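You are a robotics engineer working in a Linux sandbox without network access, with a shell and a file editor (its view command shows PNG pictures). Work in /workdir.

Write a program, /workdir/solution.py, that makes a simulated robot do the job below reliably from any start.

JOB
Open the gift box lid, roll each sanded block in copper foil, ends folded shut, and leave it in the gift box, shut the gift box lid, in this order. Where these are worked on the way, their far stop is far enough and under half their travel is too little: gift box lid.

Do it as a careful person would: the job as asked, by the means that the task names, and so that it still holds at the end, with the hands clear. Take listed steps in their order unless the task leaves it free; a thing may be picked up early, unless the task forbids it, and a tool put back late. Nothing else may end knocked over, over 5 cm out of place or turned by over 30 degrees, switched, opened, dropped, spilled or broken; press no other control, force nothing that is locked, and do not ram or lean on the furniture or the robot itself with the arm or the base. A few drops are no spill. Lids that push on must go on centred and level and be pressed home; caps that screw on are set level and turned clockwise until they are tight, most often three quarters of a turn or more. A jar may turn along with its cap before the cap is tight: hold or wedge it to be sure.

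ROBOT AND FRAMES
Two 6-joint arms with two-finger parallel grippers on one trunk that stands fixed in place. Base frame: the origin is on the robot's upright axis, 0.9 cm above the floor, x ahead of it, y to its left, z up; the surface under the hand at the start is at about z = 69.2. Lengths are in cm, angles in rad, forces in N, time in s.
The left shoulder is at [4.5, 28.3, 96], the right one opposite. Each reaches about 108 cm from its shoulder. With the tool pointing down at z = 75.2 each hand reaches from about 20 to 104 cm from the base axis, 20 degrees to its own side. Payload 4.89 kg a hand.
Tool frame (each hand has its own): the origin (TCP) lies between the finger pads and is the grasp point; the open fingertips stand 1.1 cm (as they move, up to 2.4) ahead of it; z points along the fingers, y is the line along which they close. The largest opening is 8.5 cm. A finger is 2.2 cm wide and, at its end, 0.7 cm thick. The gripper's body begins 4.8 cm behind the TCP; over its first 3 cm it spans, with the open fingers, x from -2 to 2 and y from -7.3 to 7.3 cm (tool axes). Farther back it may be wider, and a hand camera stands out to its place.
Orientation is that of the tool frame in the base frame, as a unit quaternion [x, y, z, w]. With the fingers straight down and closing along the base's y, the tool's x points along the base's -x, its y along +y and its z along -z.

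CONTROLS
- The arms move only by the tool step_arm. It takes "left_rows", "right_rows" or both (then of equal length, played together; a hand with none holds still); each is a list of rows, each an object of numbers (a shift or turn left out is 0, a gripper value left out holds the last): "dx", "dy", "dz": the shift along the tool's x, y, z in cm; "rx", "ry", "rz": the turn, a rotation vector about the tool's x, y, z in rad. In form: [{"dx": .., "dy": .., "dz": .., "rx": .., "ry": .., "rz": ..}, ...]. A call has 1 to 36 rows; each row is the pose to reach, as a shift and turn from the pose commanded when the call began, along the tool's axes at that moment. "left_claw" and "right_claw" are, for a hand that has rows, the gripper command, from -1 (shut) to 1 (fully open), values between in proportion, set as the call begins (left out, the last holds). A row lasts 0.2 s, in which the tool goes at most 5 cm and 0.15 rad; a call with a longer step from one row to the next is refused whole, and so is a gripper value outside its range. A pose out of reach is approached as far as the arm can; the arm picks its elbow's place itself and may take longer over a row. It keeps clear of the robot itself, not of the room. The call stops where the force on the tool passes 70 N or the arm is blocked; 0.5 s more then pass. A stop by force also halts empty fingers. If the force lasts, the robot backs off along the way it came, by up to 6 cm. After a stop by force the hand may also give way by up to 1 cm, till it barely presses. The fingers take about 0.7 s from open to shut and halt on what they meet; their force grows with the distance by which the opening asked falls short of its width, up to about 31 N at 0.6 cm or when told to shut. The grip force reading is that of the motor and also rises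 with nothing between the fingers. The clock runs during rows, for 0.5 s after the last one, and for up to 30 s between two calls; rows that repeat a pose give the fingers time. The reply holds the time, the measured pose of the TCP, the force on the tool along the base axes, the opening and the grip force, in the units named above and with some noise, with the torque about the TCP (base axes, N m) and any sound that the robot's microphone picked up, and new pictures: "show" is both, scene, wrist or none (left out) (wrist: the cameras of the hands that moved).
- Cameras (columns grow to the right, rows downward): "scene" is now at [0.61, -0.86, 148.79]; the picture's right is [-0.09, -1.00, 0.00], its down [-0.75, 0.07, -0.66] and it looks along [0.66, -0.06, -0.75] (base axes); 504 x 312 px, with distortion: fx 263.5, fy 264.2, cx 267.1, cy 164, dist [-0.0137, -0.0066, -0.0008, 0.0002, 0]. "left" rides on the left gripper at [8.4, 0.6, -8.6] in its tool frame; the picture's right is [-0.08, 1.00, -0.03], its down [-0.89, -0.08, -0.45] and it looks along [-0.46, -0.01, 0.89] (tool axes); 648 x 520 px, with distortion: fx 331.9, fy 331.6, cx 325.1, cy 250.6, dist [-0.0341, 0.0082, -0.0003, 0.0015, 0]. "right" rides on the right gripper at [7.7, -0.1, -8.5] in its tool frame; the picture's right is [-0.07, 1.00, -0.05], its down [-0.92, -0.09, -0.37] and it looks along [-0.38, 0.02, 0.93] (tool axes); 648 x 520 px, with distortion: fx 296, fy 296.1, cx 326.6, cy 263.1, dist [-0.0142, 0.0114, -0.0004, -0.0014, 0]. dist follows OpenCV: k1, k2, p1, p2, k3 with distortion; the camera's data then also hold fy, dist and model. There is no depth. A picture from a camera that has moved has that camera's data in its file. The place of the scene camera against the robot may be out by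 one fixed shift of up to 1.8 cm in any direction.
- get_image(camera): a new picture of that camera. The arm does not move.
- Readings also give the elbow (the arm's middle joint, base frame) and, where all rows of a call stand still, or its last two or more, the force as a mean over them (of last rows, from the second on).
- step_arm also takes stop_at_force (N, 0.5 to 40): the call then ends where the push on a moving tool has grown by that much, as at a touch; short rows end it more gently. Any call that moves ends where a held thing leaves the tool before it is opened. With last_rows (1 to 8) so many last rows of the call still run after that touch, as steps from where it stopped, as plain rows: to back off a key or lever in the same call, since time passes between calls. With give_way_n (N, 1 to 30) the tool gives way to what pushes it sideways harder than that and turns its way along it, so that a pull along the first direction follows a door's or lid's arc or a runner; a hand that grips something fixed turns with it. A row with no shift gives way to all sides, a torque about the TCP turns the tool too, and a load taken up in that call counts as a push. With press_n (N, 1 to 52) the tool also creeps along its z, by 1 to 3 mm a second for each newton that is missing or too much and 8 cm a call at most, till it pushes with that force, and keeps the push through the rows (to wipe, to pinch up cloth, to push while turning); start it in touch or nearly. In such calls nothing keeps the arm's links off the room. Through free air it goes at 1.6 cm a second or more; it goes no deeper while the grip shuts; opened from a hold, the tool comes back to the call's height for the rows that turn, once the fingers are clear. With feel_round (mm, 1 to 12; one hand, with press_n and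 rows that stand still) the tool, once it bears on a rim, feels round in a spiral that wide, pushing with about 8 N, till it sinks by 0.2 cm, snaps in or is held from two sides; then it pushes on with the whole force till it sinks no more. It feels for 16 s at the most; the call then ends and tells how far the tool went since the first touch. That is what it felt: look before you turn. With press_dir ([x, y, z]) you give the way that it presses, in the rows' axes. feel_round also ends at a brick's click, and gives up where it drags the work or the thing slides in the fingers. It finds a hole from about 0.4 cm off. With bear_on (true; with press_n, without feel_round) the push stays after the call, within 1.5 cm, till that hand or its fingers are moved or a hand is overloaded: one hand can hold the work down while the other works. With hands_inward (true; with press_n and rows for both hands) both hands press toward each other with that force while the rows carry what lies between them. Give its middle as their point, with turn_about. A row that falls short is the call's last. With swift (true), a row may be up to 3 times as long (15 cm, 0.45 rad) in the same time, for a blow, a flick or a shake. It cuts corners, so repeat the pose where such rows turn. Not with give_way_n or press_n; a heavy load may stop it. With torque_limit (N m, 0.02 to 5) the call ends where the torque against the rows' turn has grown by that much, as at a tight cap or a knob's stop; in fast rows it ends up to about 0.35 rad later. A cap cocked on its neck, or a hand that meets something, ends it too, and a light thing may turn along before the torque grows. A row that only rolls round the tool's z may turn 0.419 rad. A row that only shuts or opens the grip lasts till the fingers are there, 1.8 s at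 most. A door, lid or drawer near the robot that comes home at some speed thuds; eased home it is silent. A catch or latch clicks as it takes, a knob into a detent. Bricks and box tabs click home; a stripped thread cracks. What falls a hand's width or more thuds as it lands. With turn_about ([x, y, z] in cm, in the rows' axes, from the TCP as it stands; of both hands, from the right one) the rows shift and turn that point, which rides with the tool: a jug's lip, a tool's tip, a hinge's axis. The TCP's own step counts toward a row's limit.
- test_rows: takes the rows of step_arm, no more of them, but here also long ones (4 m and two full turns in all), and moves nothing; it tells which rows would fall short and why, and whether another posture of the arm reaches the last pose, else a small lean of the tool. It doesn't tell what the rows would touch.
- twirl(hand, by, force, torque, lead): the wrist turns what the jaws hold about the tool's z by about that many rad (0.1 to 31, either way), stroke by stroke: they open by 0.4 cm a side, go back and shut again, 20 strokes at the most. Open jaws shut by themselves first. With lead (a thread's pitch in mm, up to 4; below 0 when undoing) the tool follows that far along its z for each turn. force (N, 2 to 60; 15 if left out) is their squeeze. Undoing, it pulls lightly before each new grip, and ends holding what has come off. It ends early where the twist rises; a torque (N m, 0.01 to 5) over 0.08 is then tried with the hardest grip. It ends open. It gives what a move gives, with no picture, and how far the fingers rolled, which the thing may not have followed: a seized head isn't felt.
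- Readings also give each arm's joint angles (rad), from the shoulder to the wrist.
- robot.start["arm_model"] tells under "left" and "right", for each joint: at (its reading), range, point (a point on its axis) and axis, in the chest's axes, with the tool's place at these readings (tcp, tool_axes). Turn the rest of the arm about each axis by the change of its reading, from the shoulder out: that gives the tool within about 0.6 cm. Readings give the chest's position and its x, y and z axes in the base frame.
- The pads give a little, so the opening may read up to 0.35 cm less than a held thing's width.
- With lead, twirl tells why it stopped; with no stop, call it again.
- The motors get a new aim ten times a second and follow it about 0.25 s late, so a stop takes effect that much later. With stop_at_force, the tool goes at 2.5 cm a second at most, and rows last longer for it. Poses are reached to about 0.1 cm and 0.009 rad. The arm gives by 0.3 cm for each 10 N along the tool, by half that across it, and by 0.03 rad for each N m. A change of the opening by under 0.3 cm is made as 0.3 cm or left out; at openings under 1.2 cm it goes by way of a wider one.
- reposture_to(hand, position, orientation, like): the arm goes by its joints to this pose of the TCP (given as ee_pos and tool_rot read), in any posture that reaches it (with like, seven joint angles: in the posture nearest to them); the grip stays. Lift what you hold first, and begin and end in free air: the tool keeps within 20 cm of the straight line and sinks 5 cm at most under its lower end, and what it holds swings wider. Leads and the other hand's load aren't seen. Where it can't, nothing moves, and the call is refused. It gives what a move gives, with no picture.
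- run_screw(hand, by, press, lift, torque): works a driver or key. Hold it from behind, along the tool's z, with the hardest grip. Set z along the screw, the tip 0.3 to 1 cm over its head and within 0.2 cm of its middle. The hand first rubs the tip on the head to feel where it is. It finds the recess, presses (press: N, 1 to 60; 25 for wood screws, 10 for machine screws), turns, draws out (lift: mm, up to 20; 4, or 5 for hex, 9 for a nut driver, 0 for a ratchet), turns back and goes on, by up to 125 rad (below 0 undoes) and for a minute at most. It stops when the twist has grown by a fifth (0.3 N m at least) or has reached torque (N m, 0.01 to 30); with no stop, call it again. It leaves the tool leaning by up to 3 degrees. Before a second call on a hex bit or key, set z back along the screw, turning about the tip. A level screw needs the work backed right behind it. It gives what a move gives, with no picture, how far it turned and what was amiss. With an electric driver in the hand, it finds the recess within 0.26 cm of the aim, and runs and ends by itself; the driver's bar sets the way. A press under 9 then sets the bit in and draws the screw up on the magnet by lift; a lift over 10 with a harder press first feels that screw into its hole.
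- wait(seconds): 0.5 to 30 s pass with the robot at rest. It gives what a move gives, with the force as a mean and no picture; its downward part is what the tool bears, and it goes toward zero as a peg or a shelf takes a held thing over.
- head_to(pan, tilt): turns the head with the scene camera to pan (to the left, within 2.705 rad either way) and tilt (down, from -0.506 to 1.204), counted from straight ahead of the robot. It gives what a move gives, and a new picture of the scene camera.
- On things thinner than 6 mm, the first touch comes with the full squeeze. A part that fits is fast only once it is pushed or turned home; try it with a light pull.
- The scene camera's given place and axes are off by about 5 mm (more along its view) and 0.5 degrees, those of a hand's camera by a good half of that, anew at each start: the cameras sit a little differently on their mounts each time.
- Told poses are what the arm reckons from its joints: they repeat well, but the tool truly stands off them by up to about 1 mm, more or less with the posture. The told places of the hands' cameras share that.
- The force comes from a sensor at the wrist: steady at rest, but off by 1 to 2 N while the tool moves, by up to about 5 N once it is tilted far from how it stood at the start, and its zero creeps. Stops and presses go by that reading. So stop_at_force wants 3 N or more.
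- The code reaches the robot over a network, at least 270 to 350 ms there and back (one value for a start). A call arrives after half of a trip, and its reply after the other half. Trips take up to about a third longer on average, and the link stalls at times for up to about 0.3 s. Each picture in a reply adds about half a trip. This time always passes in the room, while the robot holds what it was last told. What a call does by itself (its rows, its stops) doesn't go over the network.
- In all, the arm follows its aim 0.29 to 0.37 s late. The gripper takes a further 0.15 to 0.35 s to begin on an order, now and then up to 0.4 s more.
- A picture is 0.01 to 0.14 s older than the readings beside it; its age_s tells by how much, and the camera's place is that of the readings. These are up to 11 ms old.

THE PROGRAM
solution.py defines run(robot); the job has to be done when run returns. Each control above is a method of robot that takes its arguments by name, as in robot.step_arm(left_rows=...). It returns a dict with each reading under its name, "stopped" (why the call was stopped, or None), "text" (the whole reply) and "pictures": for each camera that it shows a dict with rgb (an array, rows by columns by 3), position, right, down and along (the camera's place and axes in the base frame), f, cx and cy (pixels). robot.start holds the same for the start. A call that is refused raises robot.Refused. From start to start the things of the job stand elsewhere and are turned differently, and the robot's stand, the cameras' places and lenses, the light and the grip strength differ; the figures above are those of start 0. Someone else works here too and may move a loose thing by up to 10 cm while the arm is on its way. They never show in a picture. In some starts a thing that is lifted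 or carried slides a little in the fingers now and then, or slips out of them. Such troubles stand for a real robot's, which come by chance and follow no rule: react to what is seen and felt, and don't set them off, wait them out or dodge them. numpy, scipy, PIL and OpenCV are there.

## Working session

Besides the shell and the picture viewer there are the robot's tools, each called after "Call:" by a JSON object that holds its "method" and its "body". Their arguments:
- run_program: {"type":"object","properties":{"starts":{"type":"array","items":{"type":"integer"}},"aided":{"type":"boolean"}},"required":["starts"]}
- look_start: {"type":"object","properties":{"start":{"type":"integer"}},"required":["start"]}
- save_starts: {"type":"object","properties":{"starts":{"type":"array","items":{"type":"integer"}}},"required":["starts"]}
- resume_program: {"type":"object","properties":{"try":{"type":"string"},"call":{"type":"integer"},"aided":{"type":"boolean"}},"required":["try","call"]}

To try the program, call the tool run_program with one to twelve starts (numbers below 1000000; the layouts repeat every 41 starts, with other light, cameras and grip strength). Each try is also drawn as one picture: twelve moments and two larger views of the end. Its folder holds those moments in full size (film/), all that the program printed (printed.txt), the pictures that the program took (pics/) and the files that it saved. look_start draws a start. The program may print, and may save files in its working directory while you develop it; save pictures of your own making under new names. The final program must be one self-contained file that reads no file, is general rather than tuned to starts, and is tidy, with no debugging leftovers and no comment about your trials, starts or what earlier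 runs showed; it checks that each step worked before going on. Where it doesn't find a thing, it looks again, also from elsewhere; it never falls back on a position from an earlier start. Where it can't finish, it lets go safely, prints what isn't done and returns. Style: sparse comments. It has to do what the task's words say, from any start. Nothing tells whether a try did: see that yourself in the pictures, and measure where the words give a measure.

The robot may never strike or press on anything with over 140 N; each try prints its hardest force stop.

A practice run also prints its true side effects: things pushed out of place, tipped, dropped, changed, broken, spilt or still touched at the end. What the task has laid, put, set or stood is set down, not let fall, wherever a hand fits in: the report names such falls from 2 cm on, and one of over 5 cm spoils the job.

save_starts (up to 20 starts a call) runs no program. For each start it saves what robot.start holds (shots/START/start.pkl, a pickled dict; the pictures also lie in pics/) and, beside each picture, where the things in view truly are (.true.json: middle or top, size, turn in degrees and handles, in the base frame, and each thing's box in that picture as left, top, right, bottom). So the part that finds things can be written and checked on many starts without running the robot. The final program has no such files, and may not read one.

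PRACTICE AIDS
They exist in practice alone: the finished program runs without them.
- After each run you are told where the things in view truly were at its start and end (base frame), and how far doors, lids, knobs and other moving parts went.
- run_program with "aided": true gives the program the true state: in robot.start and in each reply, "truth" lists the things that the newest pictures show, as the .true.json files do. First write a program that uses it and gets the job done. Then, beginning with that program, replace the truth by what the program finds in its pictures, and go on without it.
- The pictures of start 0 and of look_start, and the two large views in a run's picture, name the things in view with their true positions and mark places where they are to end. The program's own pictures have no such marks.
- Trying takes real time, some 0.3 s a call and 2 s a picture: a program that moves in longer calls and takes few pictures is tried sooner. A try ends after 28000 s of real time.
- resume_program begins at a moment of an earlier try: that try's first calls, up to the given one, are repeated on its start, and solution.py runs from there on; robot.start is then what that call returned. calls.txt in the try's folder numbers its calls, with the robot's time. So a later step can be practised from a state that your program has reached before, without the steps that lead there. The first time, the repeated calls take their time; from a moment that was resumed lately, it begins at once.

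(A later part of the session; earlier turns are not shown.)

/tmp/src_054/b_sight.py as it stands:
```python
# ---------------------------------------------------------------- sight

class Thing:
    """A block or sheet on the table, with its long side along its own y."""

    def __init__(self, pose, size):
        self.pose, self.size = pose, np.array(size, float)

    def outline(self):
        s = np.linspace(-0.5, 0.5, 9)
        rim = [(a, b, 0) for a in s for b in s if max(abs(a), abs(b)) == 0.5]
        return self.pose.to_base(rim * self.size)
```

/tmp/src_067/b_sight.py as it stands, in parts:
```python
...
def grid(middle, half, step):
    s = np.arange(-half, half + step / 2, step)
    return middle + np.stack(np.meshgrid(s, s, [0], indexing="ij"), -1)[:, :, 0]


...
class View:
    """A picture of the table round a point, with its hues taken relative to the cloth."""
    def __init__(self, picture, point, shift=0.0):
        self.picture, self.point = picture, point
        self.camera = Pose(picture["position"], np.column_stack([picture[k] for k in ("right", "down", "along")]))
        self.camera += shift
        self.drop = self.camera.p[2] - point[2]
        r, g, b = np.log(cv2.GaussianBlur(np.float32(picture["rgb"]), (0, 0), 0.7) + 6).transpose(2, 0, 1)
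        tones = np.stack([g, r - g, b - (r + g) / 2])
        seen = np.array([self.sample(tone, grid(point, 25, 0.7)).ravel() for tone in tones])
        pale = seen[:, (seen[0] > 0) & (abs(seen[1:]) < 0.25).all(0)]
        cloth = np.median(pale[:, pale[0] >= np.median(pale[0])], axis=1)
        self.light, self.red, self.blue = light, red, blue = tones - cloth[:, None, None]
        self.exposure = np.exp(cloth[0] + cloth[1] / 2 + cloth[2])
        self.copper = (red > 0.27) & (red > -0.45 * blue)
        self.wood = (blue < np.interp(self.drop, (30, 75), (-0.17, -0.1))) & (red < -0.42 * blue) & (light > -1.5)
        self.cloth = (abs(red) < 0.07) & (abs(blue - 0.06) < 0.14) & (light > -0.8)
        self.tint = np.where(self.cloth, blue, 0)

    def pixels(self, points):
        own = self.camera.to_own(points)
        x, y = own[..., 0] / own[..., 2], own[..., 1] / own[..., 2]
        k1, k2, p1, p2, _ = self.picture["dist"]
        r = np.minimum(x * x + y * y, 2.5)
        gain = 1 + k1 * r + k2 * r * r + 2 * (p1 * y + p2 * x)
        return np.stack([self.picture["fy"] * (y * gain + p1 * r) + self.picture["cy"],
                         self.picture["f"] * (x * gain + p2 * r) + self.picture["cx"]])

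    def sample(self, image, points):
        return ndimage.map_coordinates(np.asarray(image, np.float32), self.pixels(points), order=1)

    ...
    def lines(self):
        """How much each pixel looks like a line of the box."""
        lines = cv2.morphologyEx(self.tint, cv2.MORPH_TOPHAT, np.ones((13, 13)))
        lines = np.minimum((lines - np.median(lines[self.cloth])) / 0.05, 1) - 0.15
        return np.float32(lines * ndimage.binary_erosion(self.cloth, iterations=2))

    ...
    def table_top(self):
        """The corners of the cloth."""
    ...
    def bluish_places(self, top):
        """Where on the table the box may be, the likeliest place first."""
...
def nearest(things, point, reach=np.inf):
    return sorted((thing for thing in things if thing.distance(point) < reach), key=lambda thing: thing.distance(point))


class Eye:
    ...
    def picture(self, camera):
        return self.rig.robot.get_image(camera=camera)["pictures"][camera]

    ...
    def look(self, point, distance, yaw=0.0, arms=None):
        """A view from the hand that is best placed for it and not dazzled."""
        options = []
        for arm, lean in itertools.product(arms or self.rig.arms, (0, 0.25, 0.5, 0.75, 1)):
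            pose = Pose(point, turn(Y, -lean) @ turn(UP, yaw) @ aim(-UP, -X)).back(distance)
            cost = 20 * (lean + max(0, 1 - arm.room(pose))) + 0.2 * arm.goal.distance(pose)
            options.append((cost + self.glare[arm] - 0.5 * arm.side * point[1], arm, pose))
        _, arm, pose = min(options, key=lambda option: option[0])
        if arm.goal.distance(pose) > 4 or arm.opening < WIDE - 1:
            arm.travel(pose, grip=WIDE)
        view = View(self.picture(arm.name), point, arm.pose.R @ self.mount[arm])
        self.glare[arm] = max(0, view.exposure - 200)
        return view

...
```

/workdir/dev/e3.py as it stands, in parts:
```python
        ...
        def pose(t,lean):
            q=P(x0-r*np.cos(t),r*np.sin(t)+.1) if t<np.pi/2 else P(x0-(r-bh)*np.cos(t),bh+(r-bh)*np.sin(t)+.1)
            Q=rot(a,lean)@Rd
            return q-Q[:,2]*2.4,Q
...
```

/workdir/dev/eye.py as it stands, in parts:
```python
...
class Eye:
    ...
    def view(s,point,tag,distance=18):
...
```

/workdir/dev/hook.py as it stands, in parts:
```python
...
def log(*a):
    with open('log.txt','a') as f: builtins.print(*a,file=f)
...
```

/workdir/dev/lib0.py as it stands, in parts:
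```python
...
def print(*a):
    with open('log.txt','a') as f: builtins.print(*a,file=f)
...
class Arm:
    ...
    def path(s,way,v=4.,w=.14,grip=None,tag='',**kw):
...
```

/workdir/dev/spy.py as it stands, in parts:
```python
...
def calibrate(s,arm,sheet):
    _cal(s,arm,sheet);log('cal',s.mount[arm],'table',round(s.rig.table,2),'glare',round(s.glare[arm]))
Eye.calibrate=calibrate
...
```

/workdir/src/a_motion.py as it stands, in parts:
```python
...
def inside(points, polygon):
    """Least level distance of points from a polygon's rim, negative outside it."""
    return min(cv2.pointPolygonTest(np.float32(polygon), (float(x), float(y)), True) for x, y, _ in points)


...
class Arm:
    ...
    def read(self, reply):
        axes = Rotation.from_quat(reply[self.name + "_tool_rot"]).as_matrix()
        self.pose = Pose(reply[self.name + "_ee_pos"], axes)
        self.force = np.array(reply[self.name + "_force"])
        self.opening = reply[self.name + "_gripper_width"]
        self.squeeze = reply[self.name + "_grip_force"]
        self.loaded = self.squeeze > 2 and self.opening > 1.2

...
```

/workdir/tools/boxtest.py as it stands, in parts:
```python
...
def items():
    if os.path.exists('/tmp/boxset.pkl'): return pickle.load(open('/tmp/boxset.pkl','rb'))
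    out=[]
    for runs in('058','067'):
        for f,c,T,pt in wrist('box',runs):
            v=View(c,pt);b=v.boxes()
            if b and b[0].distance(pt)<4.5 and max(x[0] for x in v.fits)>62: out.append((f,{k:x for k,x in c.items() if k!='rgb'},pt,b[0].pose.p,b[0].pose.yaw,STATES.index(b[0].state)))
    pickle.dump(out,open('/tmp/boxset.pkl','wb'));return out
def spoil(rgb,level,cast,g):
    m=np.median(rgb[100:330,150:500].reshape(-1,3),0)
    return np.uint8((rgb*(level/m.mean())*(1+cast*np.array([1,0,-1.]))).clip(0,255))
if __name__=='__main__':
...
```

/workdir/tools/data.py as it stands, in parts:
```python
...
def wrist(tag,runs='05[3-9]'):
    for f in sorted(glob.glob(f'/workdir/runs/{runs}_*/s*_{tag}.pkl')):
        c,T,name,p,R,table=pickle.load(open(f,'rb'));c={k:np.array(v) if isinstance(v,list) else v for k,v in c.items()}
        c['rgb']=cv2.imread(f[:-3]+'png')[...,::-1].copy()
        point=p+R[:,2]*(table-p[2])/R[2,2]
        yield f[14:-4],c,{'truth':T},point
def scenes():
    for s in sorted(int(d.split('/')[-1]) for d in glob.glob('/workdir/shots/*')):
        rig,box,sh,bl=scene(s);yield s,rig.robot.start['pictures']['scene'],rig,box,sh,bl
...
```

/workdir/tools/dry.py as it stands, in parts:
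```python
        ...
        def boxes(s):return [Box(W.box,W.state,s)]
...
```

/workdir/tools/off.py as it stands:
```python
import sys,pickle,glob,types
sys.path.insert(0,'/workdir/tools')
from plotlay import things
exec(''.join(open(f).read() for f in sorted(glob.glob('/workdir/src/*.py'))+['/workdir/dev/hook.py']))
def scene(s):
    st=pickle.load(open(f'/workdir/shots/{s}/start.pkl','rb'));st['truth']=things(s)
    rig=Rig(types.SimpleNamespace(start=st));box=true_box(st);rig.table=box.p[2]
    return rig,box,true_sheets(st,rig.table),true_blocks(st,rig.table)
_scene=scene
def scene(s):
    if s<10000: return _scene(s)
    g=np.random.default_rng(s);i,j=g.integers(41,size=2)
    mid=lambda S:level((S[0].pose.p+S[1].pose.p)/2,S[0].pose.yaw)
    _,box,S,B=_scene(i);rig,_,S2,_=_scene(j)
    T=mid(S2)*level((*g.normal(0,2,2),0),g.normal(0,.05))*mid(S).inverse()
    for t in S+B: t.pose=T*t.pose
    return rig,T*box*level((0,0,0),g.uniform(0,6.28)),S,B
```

```bash
cd /workdir && ls runs/069_start2054/pics | head -60; ls /tmp/boxset.pkl; cat tools/data.py; python3 -c "
import cv2,numpy as np
I=[cv2.imread(f'runs/069_start2054/pics/{n}_right.png') for n in ('041','044','046')]
cv2.imwrite('/tmp/m.png',np.hstack(I))"; nproc
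```

```text
000_left.json
000_left.png
000_right.json
000_right.png
000_scene.json
000_scene.png
001_scene.json
001_scene.png
006_left.json
006_left.png
009_left.json
009_left.png
011_left.json
011_left.png
014_right.json
014_right.png
016_right.json
016_right.png
019_right.json
019_right.png
021_right.json
021_right.png
024_left.json
024_left.png
026_left.json
026_left.png
029_right.json
029_right.png
031_right.json
031_right.png
041_right.json
041_right.png
044_right.json
044_right.png
046_right.json
046_right.png
/tmp/boxset.pkl
import sys;sys.path.insert(0,'/workdir/tools')
from off import *
def wrist(tag,runs='05[3-9]'):
    for f in sorted(glob.glob(f'/workdir/runs/{runs}_*/s*_{tag}.pkl')):
        c,T,name,p,R,table=pickle.load(open(f,'rb'));c={k:np.array(v) if isinstance(v,list) else v for k,v in c.items()}
        c['rgb']=cv2.imread(f[:-3]+'png')[...,::-1].copy()
        point=p+R[:,2]*(table-p[2])/R[2,2]
        yield f[14:-4],c,{'truth':T},point
def scenes():
    for s in sorted(int(d.split('/')[-1]) for d in glob.glob('/workdir/shots/*')):
        rig,box,sh,bl=scene(s);yield s,rig.robot.start['pictures']['scene'],rig,box,sh,bl
def calibrated(tag,runs='05[3-9]'):
    cache={}
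    for f,c,T,pt in wrist(tag,runs):
        run=f.split('/')[0];key=run,round(float(c['f']),2)
        if run not in cache:
            cache[run]=1;eq={}
            for g in sorted(glob.glob(f'/workdir/runs/{run}/s*.pkl'))[:14]:
                k,TT,name,p,R,table=pickle.load(open(g,'rb'));k={a:np.array(v) if isinstance(v,list) else v for a,v in k.items()};k['rgb']=cv2.imread(g[:-3]+'png')[...,::-1].copy()
                q=p+R[:,2]*(table-p[2])/R[2,2];v=View(k,q);TT={'truth':TT}
                for tr,mask,h in((true_sheets(TT,table),v.copper,.1),(true_blocks(TT,table),v.wood,1.8)):
                    for m in v.things(mask,h,34,.1):
                        for t in tr:
                            if np.linalg.norm(m.pose.p-t.pose.p)<1.3 and abs(m.size-t.size).max()<.7:
                                r=(m.pose.p-v.camera.p);J=np.c_[np.eye(2),r[:2]/-r[2]]@v.camera.R
                                e=eq.setdefault((run,round(float(k['f']),2)),[]);e+=list(np.c_[J,(t.pose.p-m.pose.p)[:2]])
                                if h<1:e.append(np.r_[v.camera.R[2]*19/-r[2],19-m.size[1]])
            for kk,e in eq.items():
                e=np.vstack([e,np.c_[np.eye(3)*.1,np.zeros(3)]]);cache[kk]=np.linalg.lstsq(e[:,:3],e[:,3],rcond=None)[0]
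        if key in cache:
            c['position']=c['position']+np.column_stack([c[k] for k in('right','down','along')])@cache[key];yield f,c,T,pt
2
```

View /tmp/m.png

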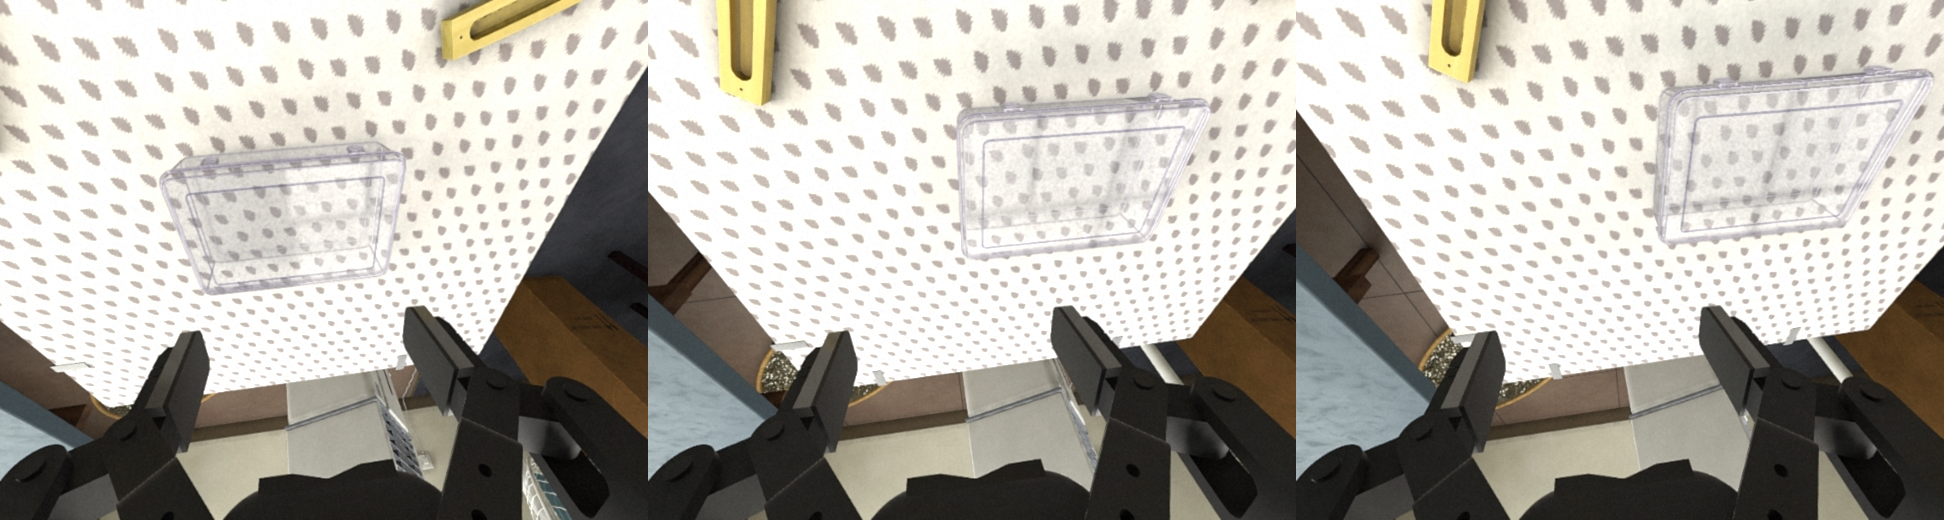

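```bash
cd /workdir && cat tools/off.py | head -40; cat > /tmp/l.py <<'E'
import sys;sys.path.insert(0,'/workdir/tools')
from data import *
import json
def load(f):
    c=json.load(open(f+'.json'));c={k:np.array(v) if isinstance(v,list) else v for k,v in c.items()};c['rgb']=cv2.imread(f+'.png')[...,::-1].copy();return c
out=[]
for n in('029','041','044','046'):
    c=load(f'/workdir/runs/069_start2054/pics/{n}_right');
    if n=='029':print({k:v for k,v in c.items() if k!='rgb'})
    d=c['along']*.93+c['down']*-.37;pt=c['position']+np.array([7.7,0,0]);pt[2]=69.5
    v=View(c,pt);b=v.boxes();print(n,v.exposure,[(round(s),p.p[:2].round(1),STATES.index(st)) for s,p,st in sorted(v.fits,key=lambda x:-x[0])[:3]])
    L=v.lines();out.append(np.vstack([c['rgb'][:400,:,::-1],cv2.cvtColor(np.uint8((L+.3).clip(0,1.2)*210),cv2.COLOR_GRAY2BGR)[:400]]))
cv2.imwrite('/tmp/m.png',cv2.resize(np.hstack(out),None,fx=.75,fy=.75,interpolation=cv2.INTER_AREA))
E
python3 /tmp/l.py
```

```text
import sys,pickle,glob,types
sys.path.insert(0,'/workdir/tools')
from plotlay import things
exec(''.join(open(f).read() for f in sorted(glob.glob('/workdir/src/*.py'))+['/workdir/dev/hook.py']))
def scene(s):
    st=pickle.load(open(f'/workdir/shots/{s}/start.pkl','rb'));st['truth']=things(s)
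    rig=Rig(types.SimpleNamespace(start=st));box=true_box(st);rig.table=box.p[2]
    return rig,box,true_sheets(st,rig.table),true_blocks(st,rig.table)
_scene=scene
def scene(s):
    if s<10000: return _scene(s)
    g=np.random.default_rng(s);i,j=g.integers(41,size=2)
    mid=lambda S:level((S[0].pose.p+S[1].pose.p)/2,S[0].pose.yaw)
    _,box,S,B=_scene(i);rig,_,S2,_=_scene(j)
    T=mid(S2)*level((*g.normal(0,2,2),0),g.normal(0,.05))*mid(S).inverse()
    for t in S+B: t.pose=T*t.pose
    return rig,T*box*level((0,0,0),g.uniform(0,6.28)),S,B
{'position': array([ 68.91, -20.7 ,  96.64]), 'right': array([0.06, 0.99, 0.1 ]), 'down': array([ 0.89, -0.1 ,  0.44]), 'along': array([ 0.44,  0.06, -0.89]), 'f': 287.5, 'cx': 309.7, 'cy': 264.9, 'fy': 287.4, 'dist': array([-0.04,  0.02,  0.  , -0.  ,  0.  ]), 'model': 'radial', 'age_s': 0.031}
029 248.53082 [(70, array([ 88.9, -15.7]), 4), (48, array([ 89.1, -16.9]), 3), (44, array([ 89.4, -21. ]), 2)]
041 256.88666 [(86, array([93.3, -5.7]), 4), (64, array([93.4, -1.6]), 4), (55, array([89.2, -7.4]), 3)]
044 260.0086 [(78, array([ 93.8, -11.7]), 4), (51, array([ 92.2, -12.1]), 3), (50, array([ 95.2, -19.9]), 2)]
046 259.21335 [(85, array([ 94. , -19.5]), 4), (56, array([ 90.2, -14.6]), 3), (54, array([ 97.9, -17.9]), 2)]
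```

View /tmp/m.png

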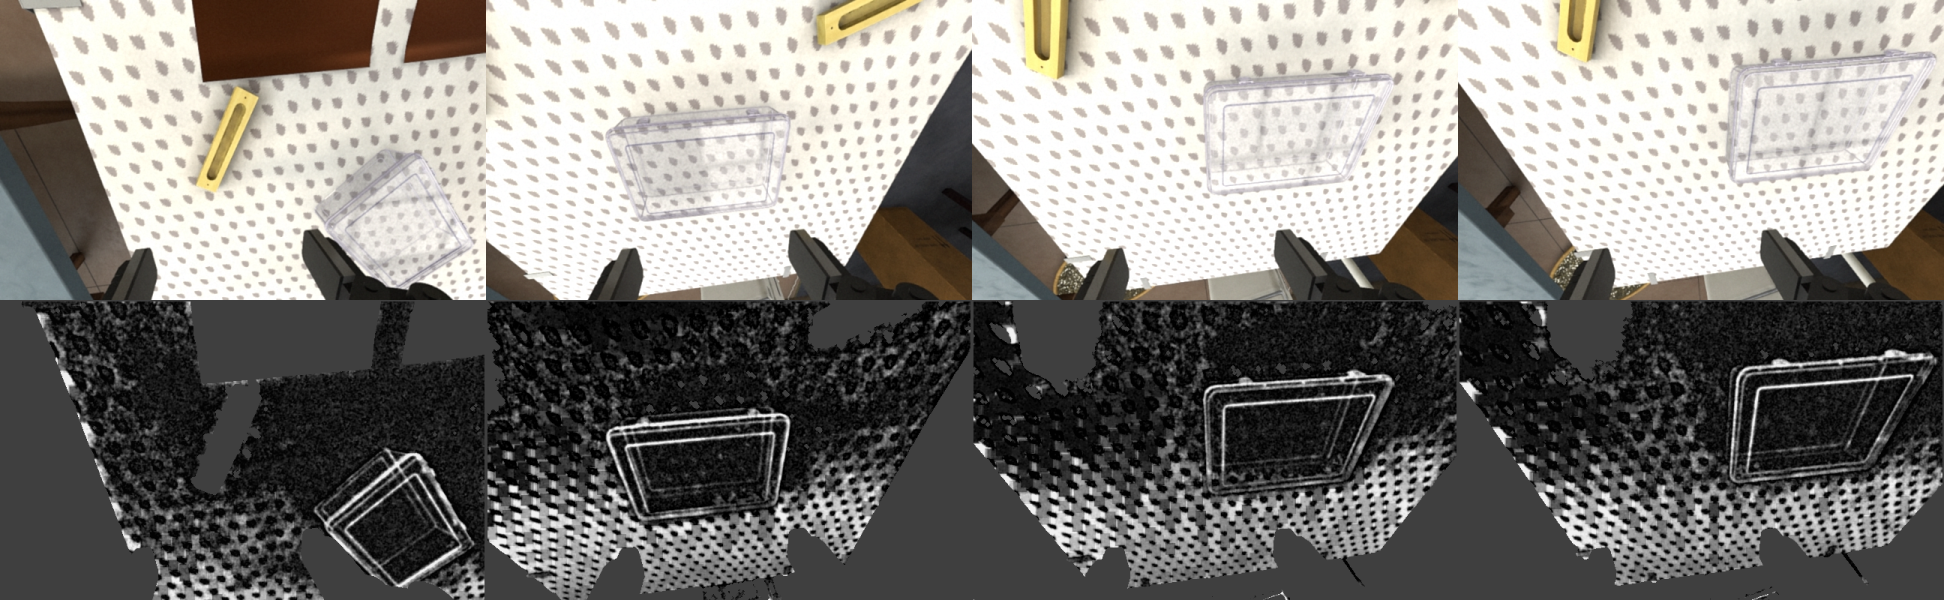

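```bash
cd /workdir && cat > /tmp/l2.py <<'E'
import sys;sys.path.insert(0,'/workdir/tools')
from data import *
import json
def load(f):
    c=json.load(open(f+'.json'));c={k:np.array(v) if isinstance(v,list) else v for k,v in c.items()};c['rgb']=cv2.imread(f+'.png')[...,::-1].copy();return c
for n in('041_right','026_left'):
    c=load(f'/workdir/runs/069_start2054/pics/{n}');pt=c['position']+np.array([7.7,0,0]);pt[2]=69.5
    v=View(c,pt);m=cv2.GaussianBlur(np.float32(c['rgb']),(0,0),.7).max(2)
    for name,sl in(('top',np.s_[20:130,50:400]),('low',np.s_[300:360,220:390])):
        print(n,name,[(lo,int(((m[sl]>=lo)&(m[sl]<lo+d)).sum()),round(float(np.median(v.blue[sl][(m[sl]>=lo)&(m[sl]<lo+d)])),3)) for lo,d in((170,20),(190,20),(210,10),(220,10),(230,10),(240,5),(245,5),(250,3),(253,3)) if ((m[sl]>=lo)&(m[sl]<lo+d)).any()])
    if n[0:3]=='041':
        L=v.lines();sl=np.s_[150:280,170:400];print('box lines level',np.percentile(m[sl][L[sl]>.5],(5,50,90,99)))
        print(c['rgb'][330,250:275].T)
# census of real pictures with clipping
k=0
for f,c,T,pt in wrist('box','06[0-9]'):
    g=c['rgb'][100:330,150:500];k+=1
    if (g.max(2)>250).mean()>.05: print(f,round((g.max(2)>250).mean(),2),end='; ')
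print(k)
E
python3 /tmp/l2.py
```

```text
041_right top [(170, 1982, -0.059), (190, 3540, -0.059), (210, 775, -0.056), (220, 793, -0.053), (230, 1174, -0.052), (240, 1692, -0.056), (245, 2250, -0.057), (250, 2036, -0.046), (253, 24219, -0.006)]
041_right low [(190, 560, -0.037), (210, 396, -0.028), (220, 376, -0.02), (230, 404, -0.013), (240, 259, -0.01), (245, 600, -0.001), (250, 584, 0.004), (253, 7021, 0.012)]
box lines level [161.64 182.41 253.36 254.98]
[[254 255 255 255 255 255 255 255 255 255 255 255 255 254 255 254 253 254 254 255 255 245 210 199 205]
 [253 254 255 255 255 255 255 255 255 255 255 255 255 254 255 255 253 254 252 255 255 240 204 192 196]
 [255 253 253 254 253 253 253 254 255 255 255 255 255 255 255 254 254 254 252 254 255 235 198 186 190]]
026_left top [(170, 2317, -0.004), (190, 2683, -0.004), (210, 986, -0.005), (220, 1049, -0.003), (230, 1115, -0.003), (240, 743, -0.003), (245, 1621, -0.003), (250, 2386, -0.001), (253, 13211, 0.0)]
026_left low [(170, 349, 0.001), (190, 829, 0.002), (210, 226, 0.002), (220, 273, 0.002), (230, 304, 0.002), (240, 189, 0.002), (245, 332, 0.002), (250, 783, 0.002), (253, 6915, 0.0)]
067_start2054/s11_box 0.06; 067_start2054/s12_box 0.43; 067_start2054/s13_box 0.17; 067_start2054/s24_box 0.38; 067_start2054/s25_box 0.53; 067_start2054/s26_box 0.33; 067_start2054/s28_box 0.28; 067_start2054/s39_box 0.15; 067_start2054/s40_box 0.18; 067_start2054/s41_box 0.27; 067_start2055/s23_box 0.11; 067_start2055/s36_box 0.13; 067_start2055/s38_box 0.22; 067_start2055/s39_box 0.14; 067_start2060/s11_box 0.27; 067_start2060/s12_box 0.3; 067_start2060/s13_box 0.11; 067_start2060/s23_box 0.16; 067_start2060/s24_box 0.32; 067_start2060/s36_box 0.24; 067_start2060/s37_box 0.34; 067_start2060/s39_box 0.18; 067_start2069/s13_box 0.06; 110
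```

```bash
cd /workdir && cp -r src /tmp/src_069 && python3 - <<'E'
import re
p='src/b_sight.py';s=open(p).read()
old=s[s.index('        r, g, b = np.log('):s.index('    def pixels')]
new='''        rgb = cv2.GaussianBlur(np.float32(picture["rgb"]), (0, 0), 0.7)
        r, g, b = np.log(rgb + 6).transpose(2, 0, 1)
        tones = np.stack([g, r - g, b - (r + g) / 2])
        # Where the picture is burnt out, it has lost its hue.
        burnt = cv2.GaussianBlur(np.float32(rgb.max(2) > 247), (0, 0), 1.5)
        seen = np.array([self.sample(tone, grid(point, 25, 0.7)).ravel() for tone in (*tones, burnt)])
        pale = seen[:, (seen[0] > 0) & (abs(seen[1:3]) < 0.25).all(0)]
        self.glare = pale[3].mean()
        pale = pale[:3, pale[3] < 0.3]
        cloth = np.median(pale[:, pale[0] >= np.median(pale[0])], axis=1)
        self.light, self.red, self.blue = light, red, blue = tones - cloth[:, None, None]
        self.copper = (red > 0.27) & (red > -0.45 * blue)
        self.wood = (blue < np.interp(self.drop, (30, 75), (-0.17, -0.1))) & (red < -0.42 * blue) & (light > -1.5)
        self.cloth = (abs(red) < 0.07) & (abs(blue - 0.06) < 0.14) & (light > -0.8)
        self.tint = np.where(self.cloth, blue, 0) * np.maximum(1 - 1.5 * burnt, 0)

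'''
s=s.replace(old,new).replace("self.glare[arm] = max(0, view.exposure - 200)","self.glare[arm] = view.glare").replace("cost + self.glare[arm] - 0.5","cost + 100 * self.glare[arm] - 0.5")
open(p,'w').write(s)
p='tools/boxtest.py';s=open(p).read()
s=s.replace("    return np.uint8((rgb*(level/m.mean())*(1+cast*np.array([1,0,-1.]))).clip(0,255))","    o=np.uint8((rgb*(level/m.mean())*(1+cast*np.array([1,0,-1.]))).clip(0,255))\n    return cv2.imdecode(cv2.imencode('.jpg',o[...,::-1],[cv2.IMWRITE_JPEG_QUALITY,93])[1],1)[...,::-1].copy()")
open(p,'w').write(s)
E
sed -i 's/v.exposure/v.glare/' /tmp/l.py; sed -i "s/round(s.glare\[arm\]))/round(s.glare[arm],2))/" dev/spy.py; python3 /tmp/l.py; (timeout 500 python3 tools/boxtest.py 40 0 245 & timeout 500 python3 tools/boxtest.py 40 225 265; wait)
```

```text
{'position': array([ 68.91, -20.7 ,  96.64]), 'right': array([0.06, 0.99, 0.1 ]), 'down': array([ 0.89, -0.1 ,  0.44]), 'along': array([ 0.44,  0.06, -0.89]), 'f': 287.5, 'cx': 309.7, 'cy': 264.9, 'fy': 287.4, 'dist': array([-0.04,  0.02,  0.  , -0.  ,  0.  ]), 'model': 'radial', 'age_s': 0.031}
029 0.3781986 [(21, array([75.2, -8.8]), 4), (19, array([89. , -7.6]), 4), (18, array([88.3, -9.6]), 3)]
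041 0.5496776 [(86, array([87.9,  4. ]), 0), (86, array([87.9,  4. ]), 0), (83, array([87.9,  4. ]), 1)]
044 0.6142716 [(63, array([87.9,  4. ]), 0), (63, array([87.9,  4. ]), 0), (55, array([87.9,  4. ]), 1)]
046 0.5513867 [(31, array([90.1, -8.5]), 4), (31, array([90.1, -8.5]), 4), (14, array([73. , -0.4]), 2)]
199
0.0 ok/false/flipped [40.  0.  0.] score [ 73.  83. 111.] wrong [32. 41. 53.]
199
225.0 ok/false/flipped [36.  0.  0.] score [29. 42. 65.] wrong [27. 45. 51.]
245.0 ok/false/flipped [19.  0.  0.] score [13. 17. 38.] wrong [21. 35. 43.]
265.0 ok/false/flipped [2. 0. 0.] score [ 0.  5. 21.] wrong [14. 31. 36.]
```

View /tmp/m.png

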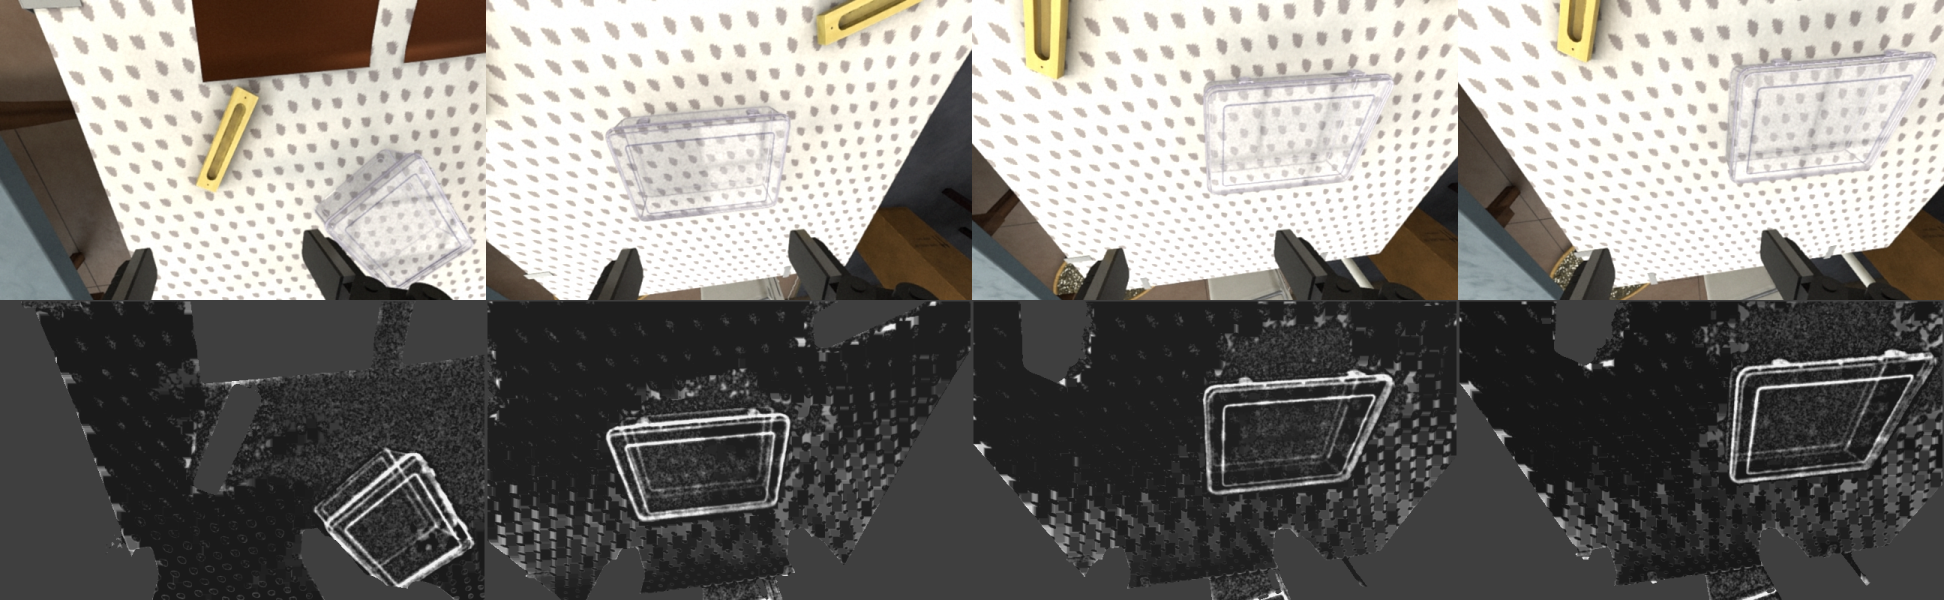

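```bash
cd /workdir && cat > /tmp/l3.py <<'E'
import sys;sys.path.insert(0,'/workdir/tools')
from data import *
import json
def load(f):
    c=json.load(open(f+'.json'));c={k:np.array(v) if isinstance(v,list) else v for k,v in c.items()};c['rgb']=cv2.imread(f+'.png')[...,::-1].copy();return c
R={}
for f in glob.glob('/workdir/shots/*/pics/000_*.png')+glob.glob('/workdir/runs/*/pics/000_*.png'):
    s=int(re.findall(r'(\d+)/pics',f)[0]);cam=f.split('_')[-1][:-4]
    if (s,cam) in R: continue
    c=load(f[:-4]);pt=c['position']+np.array([12,0,0]) if cam!='scene' else np.array([70.,0,0]);pt[2]=69.5
    try: v=View(c,pt)
    except Exception as e: print(f,e);continue
    m=v.sample(v.cloth,grid(pt,25,.3))>.99
    g=v.sample(c['rgb'].max(2),grid(pt,25,.3))[m]
    R[s,cam]=(round(float(v.glare),2),*np.percentile(g,(8,60)).round())
print(len(R))
for k in sorted(R,key=lambda k:-R[k][0])[:32]: print(k,[float(x) for x in R[k]])
c=load('/workdir/runs/069_start2054/pics/041_right');print(np.median(c['rgb'][100:330,150:500].reshape(-1,3),0))
E
python3 /tmp/l3.py
```

```text
384
(2054, 'scene') [0.62, 228.0, 255.0]
(16, 'right') [0.53, 158.0, 246.0]
(2054, 'right') [0.46, 181.0, 254.0]
(1033, 'scene') [0.45, 215.0, 253.0]
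(500, 'scene') [0.44, 202.0, 253.0]
(15, 'right') [0.43, 188.0, 254.0]
(2069, 'scene') [0.43, 201.0, 253.0]
(2055, 'right') [0.41, 177.0, 252.0]
(516, 'scene') [0.4, 201.0, 251.0]
(2060, 'scene') [0.37, 207.0, 254.0]
(2060, 'right') [0.37, 204.0, 255.0]
(8, 'left') [0.35, 165.0, 254.0]
(26, 'scene') [0.35, 201.0, 250.0]
(41, 'scene') [0.35, 197.0, 250.0]
(1033, 'left') [0.33, 177.0, 251.0]
(3, 'scene') [0.32, 197.0, 249.0]
(291, 'right') [0.31, 182.0, 249.0]
(5, 'scene') [0.3, 101.0, 250.0]
(14, 'scene') [0.3, 199.0, 245.0]
(68, 'right') [0.3, 183.0, 254.0]
(524, 'scene') [0.28, 202.0, 249.0]
(143, 'right') [0.25, 179.0, 243.0]
(29, 'left') [0.24, 90.0, 150.0]
(68, 'scene') [0.23, 201.0, 245.0]
(1036, 'left') [0.22, 178.0, 243.0]
(1063, 'right') [0.21, 185.0, 253.0]
(513, 'scene') [0.2, 188.0, 246.0]
(513, 'right') [0.2, 176.0, 247.0]
(2054, 'left') [0.19, 174.0, 241.0]
(513, 'left') [0.18, 172.0, 246.0]
(502, 'scene') [0.17, 176.0, 238.0]
(250, 'left') [0.17, 146.0, 241.0]
[245. 239. 229.]
```

```bash
cd /workdir && ls tools; cat > tools/scenetest.py <<'E'
import sys;sys.path.insert(0,'/workdir/tools')
from data import *
import off
if len(sys.argv)>2: exec(open(sys.argv[2]).read())
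gain=float(sys.argv[1]);R=[];bad=[]
for s,c,rig,box,sh,bl in scenes():
    if gain:
        v=View(c,np.array([70,0,69.5]));m=np.percentile(c['rgb'][v.cloth&(abs(v.light)<.2)].max(1),50)
        c={**c,'rgb':np.uint8((c['rgb']*(gain/m)).clip(0,255))}
    v=View(c,np.array([70,0,69.5]));top=v.table_top()
    S,B=([t for t in k(v) if inside([t.pose.p],top)>2] for k in(View.sheets,View.blocks))
    ns=sum(bool(nearest(S,t.pose.p,4)) for t in sh);nb=sum(bool(nearest(B,t.pose.p,5)) for t in bl)
    P=v.bluish_places(top);rk=next((i for i,p in enumerate(P) if np.hypot(*(p-box.p)[:2])<11),9)
    area=cv2.contourArea(np.float32(top))
    R.append((ns,len(S)-ns,nb,len(B)-nb,rk==0,rk<9,abs(area-6000)<900))
    if len(S)>ns or len(B)>nb or rk or abs(area-6000)>900: bad.append((s,len(S)-ns,len(B)-nb,rk,round(area)))
print(gain,len(R),'sheets,false,blocks,false,box first,box any,top',np.sum(R,0),bad)
E
(python3 tools/scenetest.py 0; python3 tools/scenetest.py 280) & (python3 tools/scenetest.py 0 /tmp/src_069/b_sight.py | sed 's/^/OLD /'; python3 tools/scenetest.py 280 /tmp/src_069/b_sight.py | sed 's/^/OLD /'); wait
```

```text
boxtest.py
build.sh
cam.py
catch.py
cols.py
data.py
dry.py
ends.py
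ends2.py
film.py
layouts.py
mk.sh
mont.py
off.py
plotlay.py
reachfit.py
stages.py
strip.py
sum.sh
tubes.py
0.0 88 sheets,false,blocks,false,box first,box any,top [176   0 176   0  88  88  87] [(11, 0, 0, 0, 5041)]
OLD 0.0 88 sheets,false,blocks,false,box first,box any,top [176   0 176   0  88  88  87] [(11, 0, 0, 0, 5041)]
OLD 280.0 88 sheets,false,blocks,false,box first,box any,top [172   0 157   0  78  83  85] [(4, 0, 0, 9, 7140), (7, 0, 0, 2, 5913), (11, 0, 0, 0, 5060), (18, 0, 0, 1, 5907), (31, 0, 0, 9, 5802), (250, 0, 0, 1, 6261), (514, 0, 0, 9, 5877), (517, 0, 0, 2, 6034), (526, 0, 0, 1, 5616), (529, 0, 0, 9, 5633), (532, 0, 0, 9, 4382)]
280.0 88 sheets,false,blocks,false,box first,box any,top [159   0 154   0  61  72  69] [(2, 0, 0, 9, 3846), (4, 0, 0, 9, 7477), (5, 0, 0, 9, 9831), (8, 0, 0, 1, 6283), (9, 0, 0, 9, 6723), (10, 0, 0, 2, 6746), (13, 0, 0, 2, 6787), (18, 0, 0, 0, 4777), (25, 0, 0, 2, 6888), (26, 0, 0, 9, 506), (29, 0, 0, 0, 7088), (30, 0, 0, 9, 6799), (31, 0, 0, 0, 6981), (33, 0, 0, 1, 6599), (36, 0, 0, 9, 6548), (37, 0, 0, 0, 7276), (38, 0, 0, 9, 1136), (39, 0, 0, 2, 6346), (40, 0, 0, 9, 2067), (45, 0, 0, 1, 6273), (86, 0, 0, 0, 2846), (127, 0, 0, 1, 6325), (209, 0, 0, 1, 6699), (501, 0, 0, 1, 6775), (510, 0, 0, 0, 4510), (514, 0, 0, 0, 4044), (520, 0, 0, 9, 3730), (521, 0, 0, 9, 6278), (522, 0, 0, 9, 2600), (523, 0, 0, 1, 6475), (525, 0, 0, 9, 6110), (526, 0, 0, 0, 5086), (530, 0, 0, 9, 5986), (531, 0, 0, 0, 4150), (532, 0, 0, 0, 3019), (535, 0, 0, 9, 609), (538, 0, 0, 9, 6806)]
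```

```bash
cd /workdir && python3 - <<'E'
p='src/b_sight.py';s=open(p).read()
old=s[s.index('        # Where the picture is burnt'):s.index('        self.light, self.red')]
new='''        burnt = cv2.GaussianBlur(np.float32(rgb.max(2) > 247), (0, 0), 1.5)
        seen = np.array([self.sample(tone, grid(point, 25, 0.7)).ravel() for tone in (*tones, burnt)])
        pale = seen[:, (seen[0] > 0) & (abs(seen[1:3]) < 0.25).all(0)]
        cloth = np.median(pale[:3, pale[0] >= np.median(pale[0])], axis=1)
        # Burnt-out parts of the picture have lost the camera's colour cast.
        bright = pale[:, pale[0] > cloth[0] - 0.35]
        cloth[2] = np.median(bright[2, bright[3] <= np.percentile(bright[3], 15)])
        self.glare = bright[3].mean()
'''
s=s.replace(old,new)
open(p,'w').write(s)
E
(python3 tools/scenetest.py 0; python3 tools/scenetest.py 265) & (python3 tools/scenetest.py 280; python3 tools/scenetest.py 265 /tmp/src_069/b_sight.py | sed 's/^/OLD /'); wait
```

```text
0.0 88 sheets,false,blocks,false,box first,box any,top [176   0 176   0  87  88  87] [(11, 0, 0, 0, 5041), (26, 0, 0, 1, 6358)]
280.0 88 sheets,false,blocks,false,box first,box any,top [172   0 159   0  69  76  85] [(4, 0, 0, 9, 7137), (11, 0, 0, 0, 5063), (13, 0, 0, 1, 6353), (18, 0, 0, 9, 5907), (20, 0, 0, 1, 6489), (30, 0, 0, 9, 5684), (31, 0, 0, 9, 5984), (33, 0, 0, 1, 6446), (36, 0, 0, 2, 6488), (38, 0, 0, 9, 5800), (39, 0, 0, 1, 6036), (510, 0, 0, 9, 6004), (514, 0, 0, 9, 5877), (523, 0, 0, 1, 6222), (526, 0, 0, 9, 5609), (529, 0, 0, 9, 5633), (530, 0, 0, 9, 5872), (532, 0, 0, 9, 4382), (535, 0, 0, 1, 6416), (538, 0, 0, 9, 5835)]
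OLD 265.0 88 sheets,false,blocks,false,box first,box any,top [173   0 161   0  82  86  85] [(4, 0, 0, 0, 6968), (7, 0, 0, 1, 5950), (11, 0, 0, 0, 5052), (17, 0, 0, 9, 6034), (18, 0, 0, 1, 5908), (250, 0, 0, 1, 6268), (502, 0, 0, 1, 6008), (532, 0, 0, 9, 2623)]
265.0 88 sheets,false,blocks,false,box first,box any,top [174   0 166   0  85  87  85] [(11, 0, 0, 0, 5016), (32, 0, 0, 0, 3957), (514, 0, 0, 1, 6192), (520, 0, 0, 1, 5584), (532, 0, 0, 9, 2625)]
```

```bash
cd /workdir && for v in "251 1.0" "247 1.0"; do set -- $v; sed "s/max(2) > 247/max(2) > $1/; s/1 - 1.5 \* burnt/1 - $2 * burnt/" src/b_sight.py > /tmp/v_$1_$2.py; (python3 tools/scenetest.py 265 /tmp/v_$1_$2.py;python3 tools/scenetest.py 280 /tmp/v_$1_$2.py) | cut -c1-100 | sed "s/^/$1 $2 /" & done; wait
sed -i 's/^if __name__==.__main__.:/if os.environ.get("V"): exec(open(os.environ["V"]).read())\n&/' tools/boxtest.py
(V=/tmp/v_251_1.0.py timeout 400 python3 tools/boxtest.py 40 235 250| sed 's/^/251 /' & V=/tmp/v_247_1.0.py timeout 400 python3 tools/boxtest.py 40 170 235 | sed 's/^/247 /'; wait)
```

```text
247 1.0 265.0 88 sheets,false,blocks,false,box first,box any,top [174   0 166   0  84  84  85] [(7, 0, 0, 9,
247 1.0 280.0 88 sheets,false,blocks,false,box first,box any,top [172   0 159   0  76  80  85] [(1, 0, 0, 1,
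251 1.0 265.0 88 sheets,false,blocks,false,box first,box any,top [171   0 165   0  82  85  84] [(7, 0, 0, 9,
251 1.0 280.0 88 sheets,false,blocks,false,box first,box any,top [172   0 162   0  79  79  85] [(1, 0, 0, 9,
251 199
251 235.0 ok/false/flipped [32.  1.  0.] score [ 6. 26. 58.] wrong [25. 42. 53.]
251 250.0 ok/false/flipped [13.  1.  0.] score [ 5.  7. 32.] wrong [16. 35. 47.]
247 199
247 170.0 ok/false/flipped [38.  2.  0.] score [49. 60. 83.] wrong [35. 49. 64.]
247 235.0 ok/false/flipped [28.  2.  0.] score [ 1. 14. 51.] wrong [19. 38. 49.]
```

```bash
cd /workdir && cat > tools/boxreal.py <<'E'
import sys;sys.path.insert(0,'/workdir/tools')
from data import *
if len(sys.argv)>1: exec(open(sys.argv[1]).read())
o=[]
for f,c,T,pt in wrist('box','0[56][0-9]'):
    g=c['rgb'][100:330,150:500]
    if (g.max(2)>250).mean()>.2:
        v=View(c,pt);v.boxes();sc,pose,s=max(v.fits,key=lambda x:x[0])
        wrong=max([x[0] for x in v.fits if np.linalg.norm(x[1].p-pose.p)>3]+[0]);other=max(x[0] for x in v.fits if max(1,STATES.index(x[2]))!=max(1,STATES.index(s)))
        o.append(f"{f[9:-4]}:{STATES.index(s)} {sc:.0f}/{other:.0f}/{wrong:.0f}")
print(sys.argv[1:],' '.join(o))
E
(python3 tools/boxreal.py; python3 tools/boxreal.py /tmp/v_251_1.0.py) & python3 tools/boxreal.py /tmp/src_069/b_sight.py; wait
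```

```text
[] 6/s03:2 43/42/32 1033/s12:0 55/34/23 1063/s25:2 100/71/40 15/s12:4 2/1/-0 15/s13:4 13/9/9 15/s14:4 30/18/13 15/s15:3 27/20/20 15/s16:4 33/28/28 15/s17:3 7/6/6 15/s18:0 62/43/24 15/s20:0 90/64/27 15/s21:2 107/59/18 16/s30:2 82/62/33 16/s31:3 -0/-0/-0 16/s32:3 -0/-0/-0 2054/s12:0 85/63/46 2054/s24:2 107/71/39 2054/s25:2 79/51/21 2054/s26:2 110/66/32 2054/s28:2 103/72/47 2054/s41:0 90/75/44 2055/s38:1 78/71/36 2060/s11:0 95/65/38 2060/s12:0 93/69/30 2060/s24:2 83/46/21 2060/s36:2 103/53/22 2060/s37:2 91/55/35
['/tmp/src_069/b_sight.py'] 6/s03:1 60/40/37 1033/s12:0 82/55/48 1063/s25:2 105/70/30 15/s12:4 109/77/77 15/s13:4 56/43/48 15/s14:4 13/12/12 15/s15:3 26/22/22 15/s16:4 94/78/68 15/s17:4 82/82/82 15/s18:0 93/76/56 15/s20:0 102/78/40 15/s21:2 100/53/43 16/s30:2 121/68/36 16/s31:3 -0/-0/-0 16/s32:2 13/9/9 2054/s12:4 76/62/66 2054/s24:4 83/55/68 2054/s25:4 111/93/106 2054/s26:2 123/60/37 2054/s28:2 128/70/32 2054/s41:0 79/66/35 2055/s38:1 80/78/52 2060/s11:0 95/69/62 2060/s12:0 95/73/45 2060/s24:2 136/85/59 2060/s36:2 140/72/60 2060/s37:2 140/81/55
['/tmp/v_251_1.0.py'] 6/s03:1 52/40/34 1033/s12:0 61/45/41 1063/s25:2 107/71/34 15/s12:4 13/9/9 15/s13:4 23/17/17 15/s14:4 28/16/11 15/s15:3 27/20/20 15/s16:4 36/32/32 15/s17:3 18/17/10 15/s18:0 77/60/32 15/s20:0 98/76/38 15/s21:2 107/58/21 16/s30:2 99/63/32 16/s31:3 -0/-0/-0 16/s32:3 -0/-0/-0 2054/s12:0 79/56/40 2054/s24:2 100/66/32 2054/s25:2 67/41/16 2054/s26:2 114/61/33 2054/s28:2 114/70/36 2054/s41:0 85/72/41 2055/s38:1 80/75/45 2060/s11:0 93/70/60 2060/s12:0 93/73/41 2060/s24:2 102/54/40 2060/s36:2 122/52/34 2060/s37:2 107/65/47
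```

```bash
cd /workdir && python3 -c "
import cv2,numpy as np,glob
F=[glob.glob(f'runs/*_start{s}/{n}_box.png')[0] for s,n in ((16,'s30'),(16,'s31'),(16,'s32'),(15,'s12'),(15,'s14'),(15,'s16'),(1033,'s12'),(6,'s03'))];print(F)
I=[cv2.resize(cv2.imread(f)[:420],None,fx=.7,fy=.7,interpolation=cv2.INTER_AREA) for f in F]
cv2.imwrite('/tmp/m.png',np.vstack([np.hstack(I[:4]),np.hstack(I[4:])]))"
```

```text
['runs/058_start16/s30_box.png', 'runs/058_start16/s31_box.png', 'runs/058_start16/s32_box.png', 'runs/058_start15/s12_box.png', 'runs/058_start15/s14_box.png', 'runs/058_start15/s16_box.png', 'runs/058_start1033/s12_box.png', 'runs/053_start6/s03_box.png']
```

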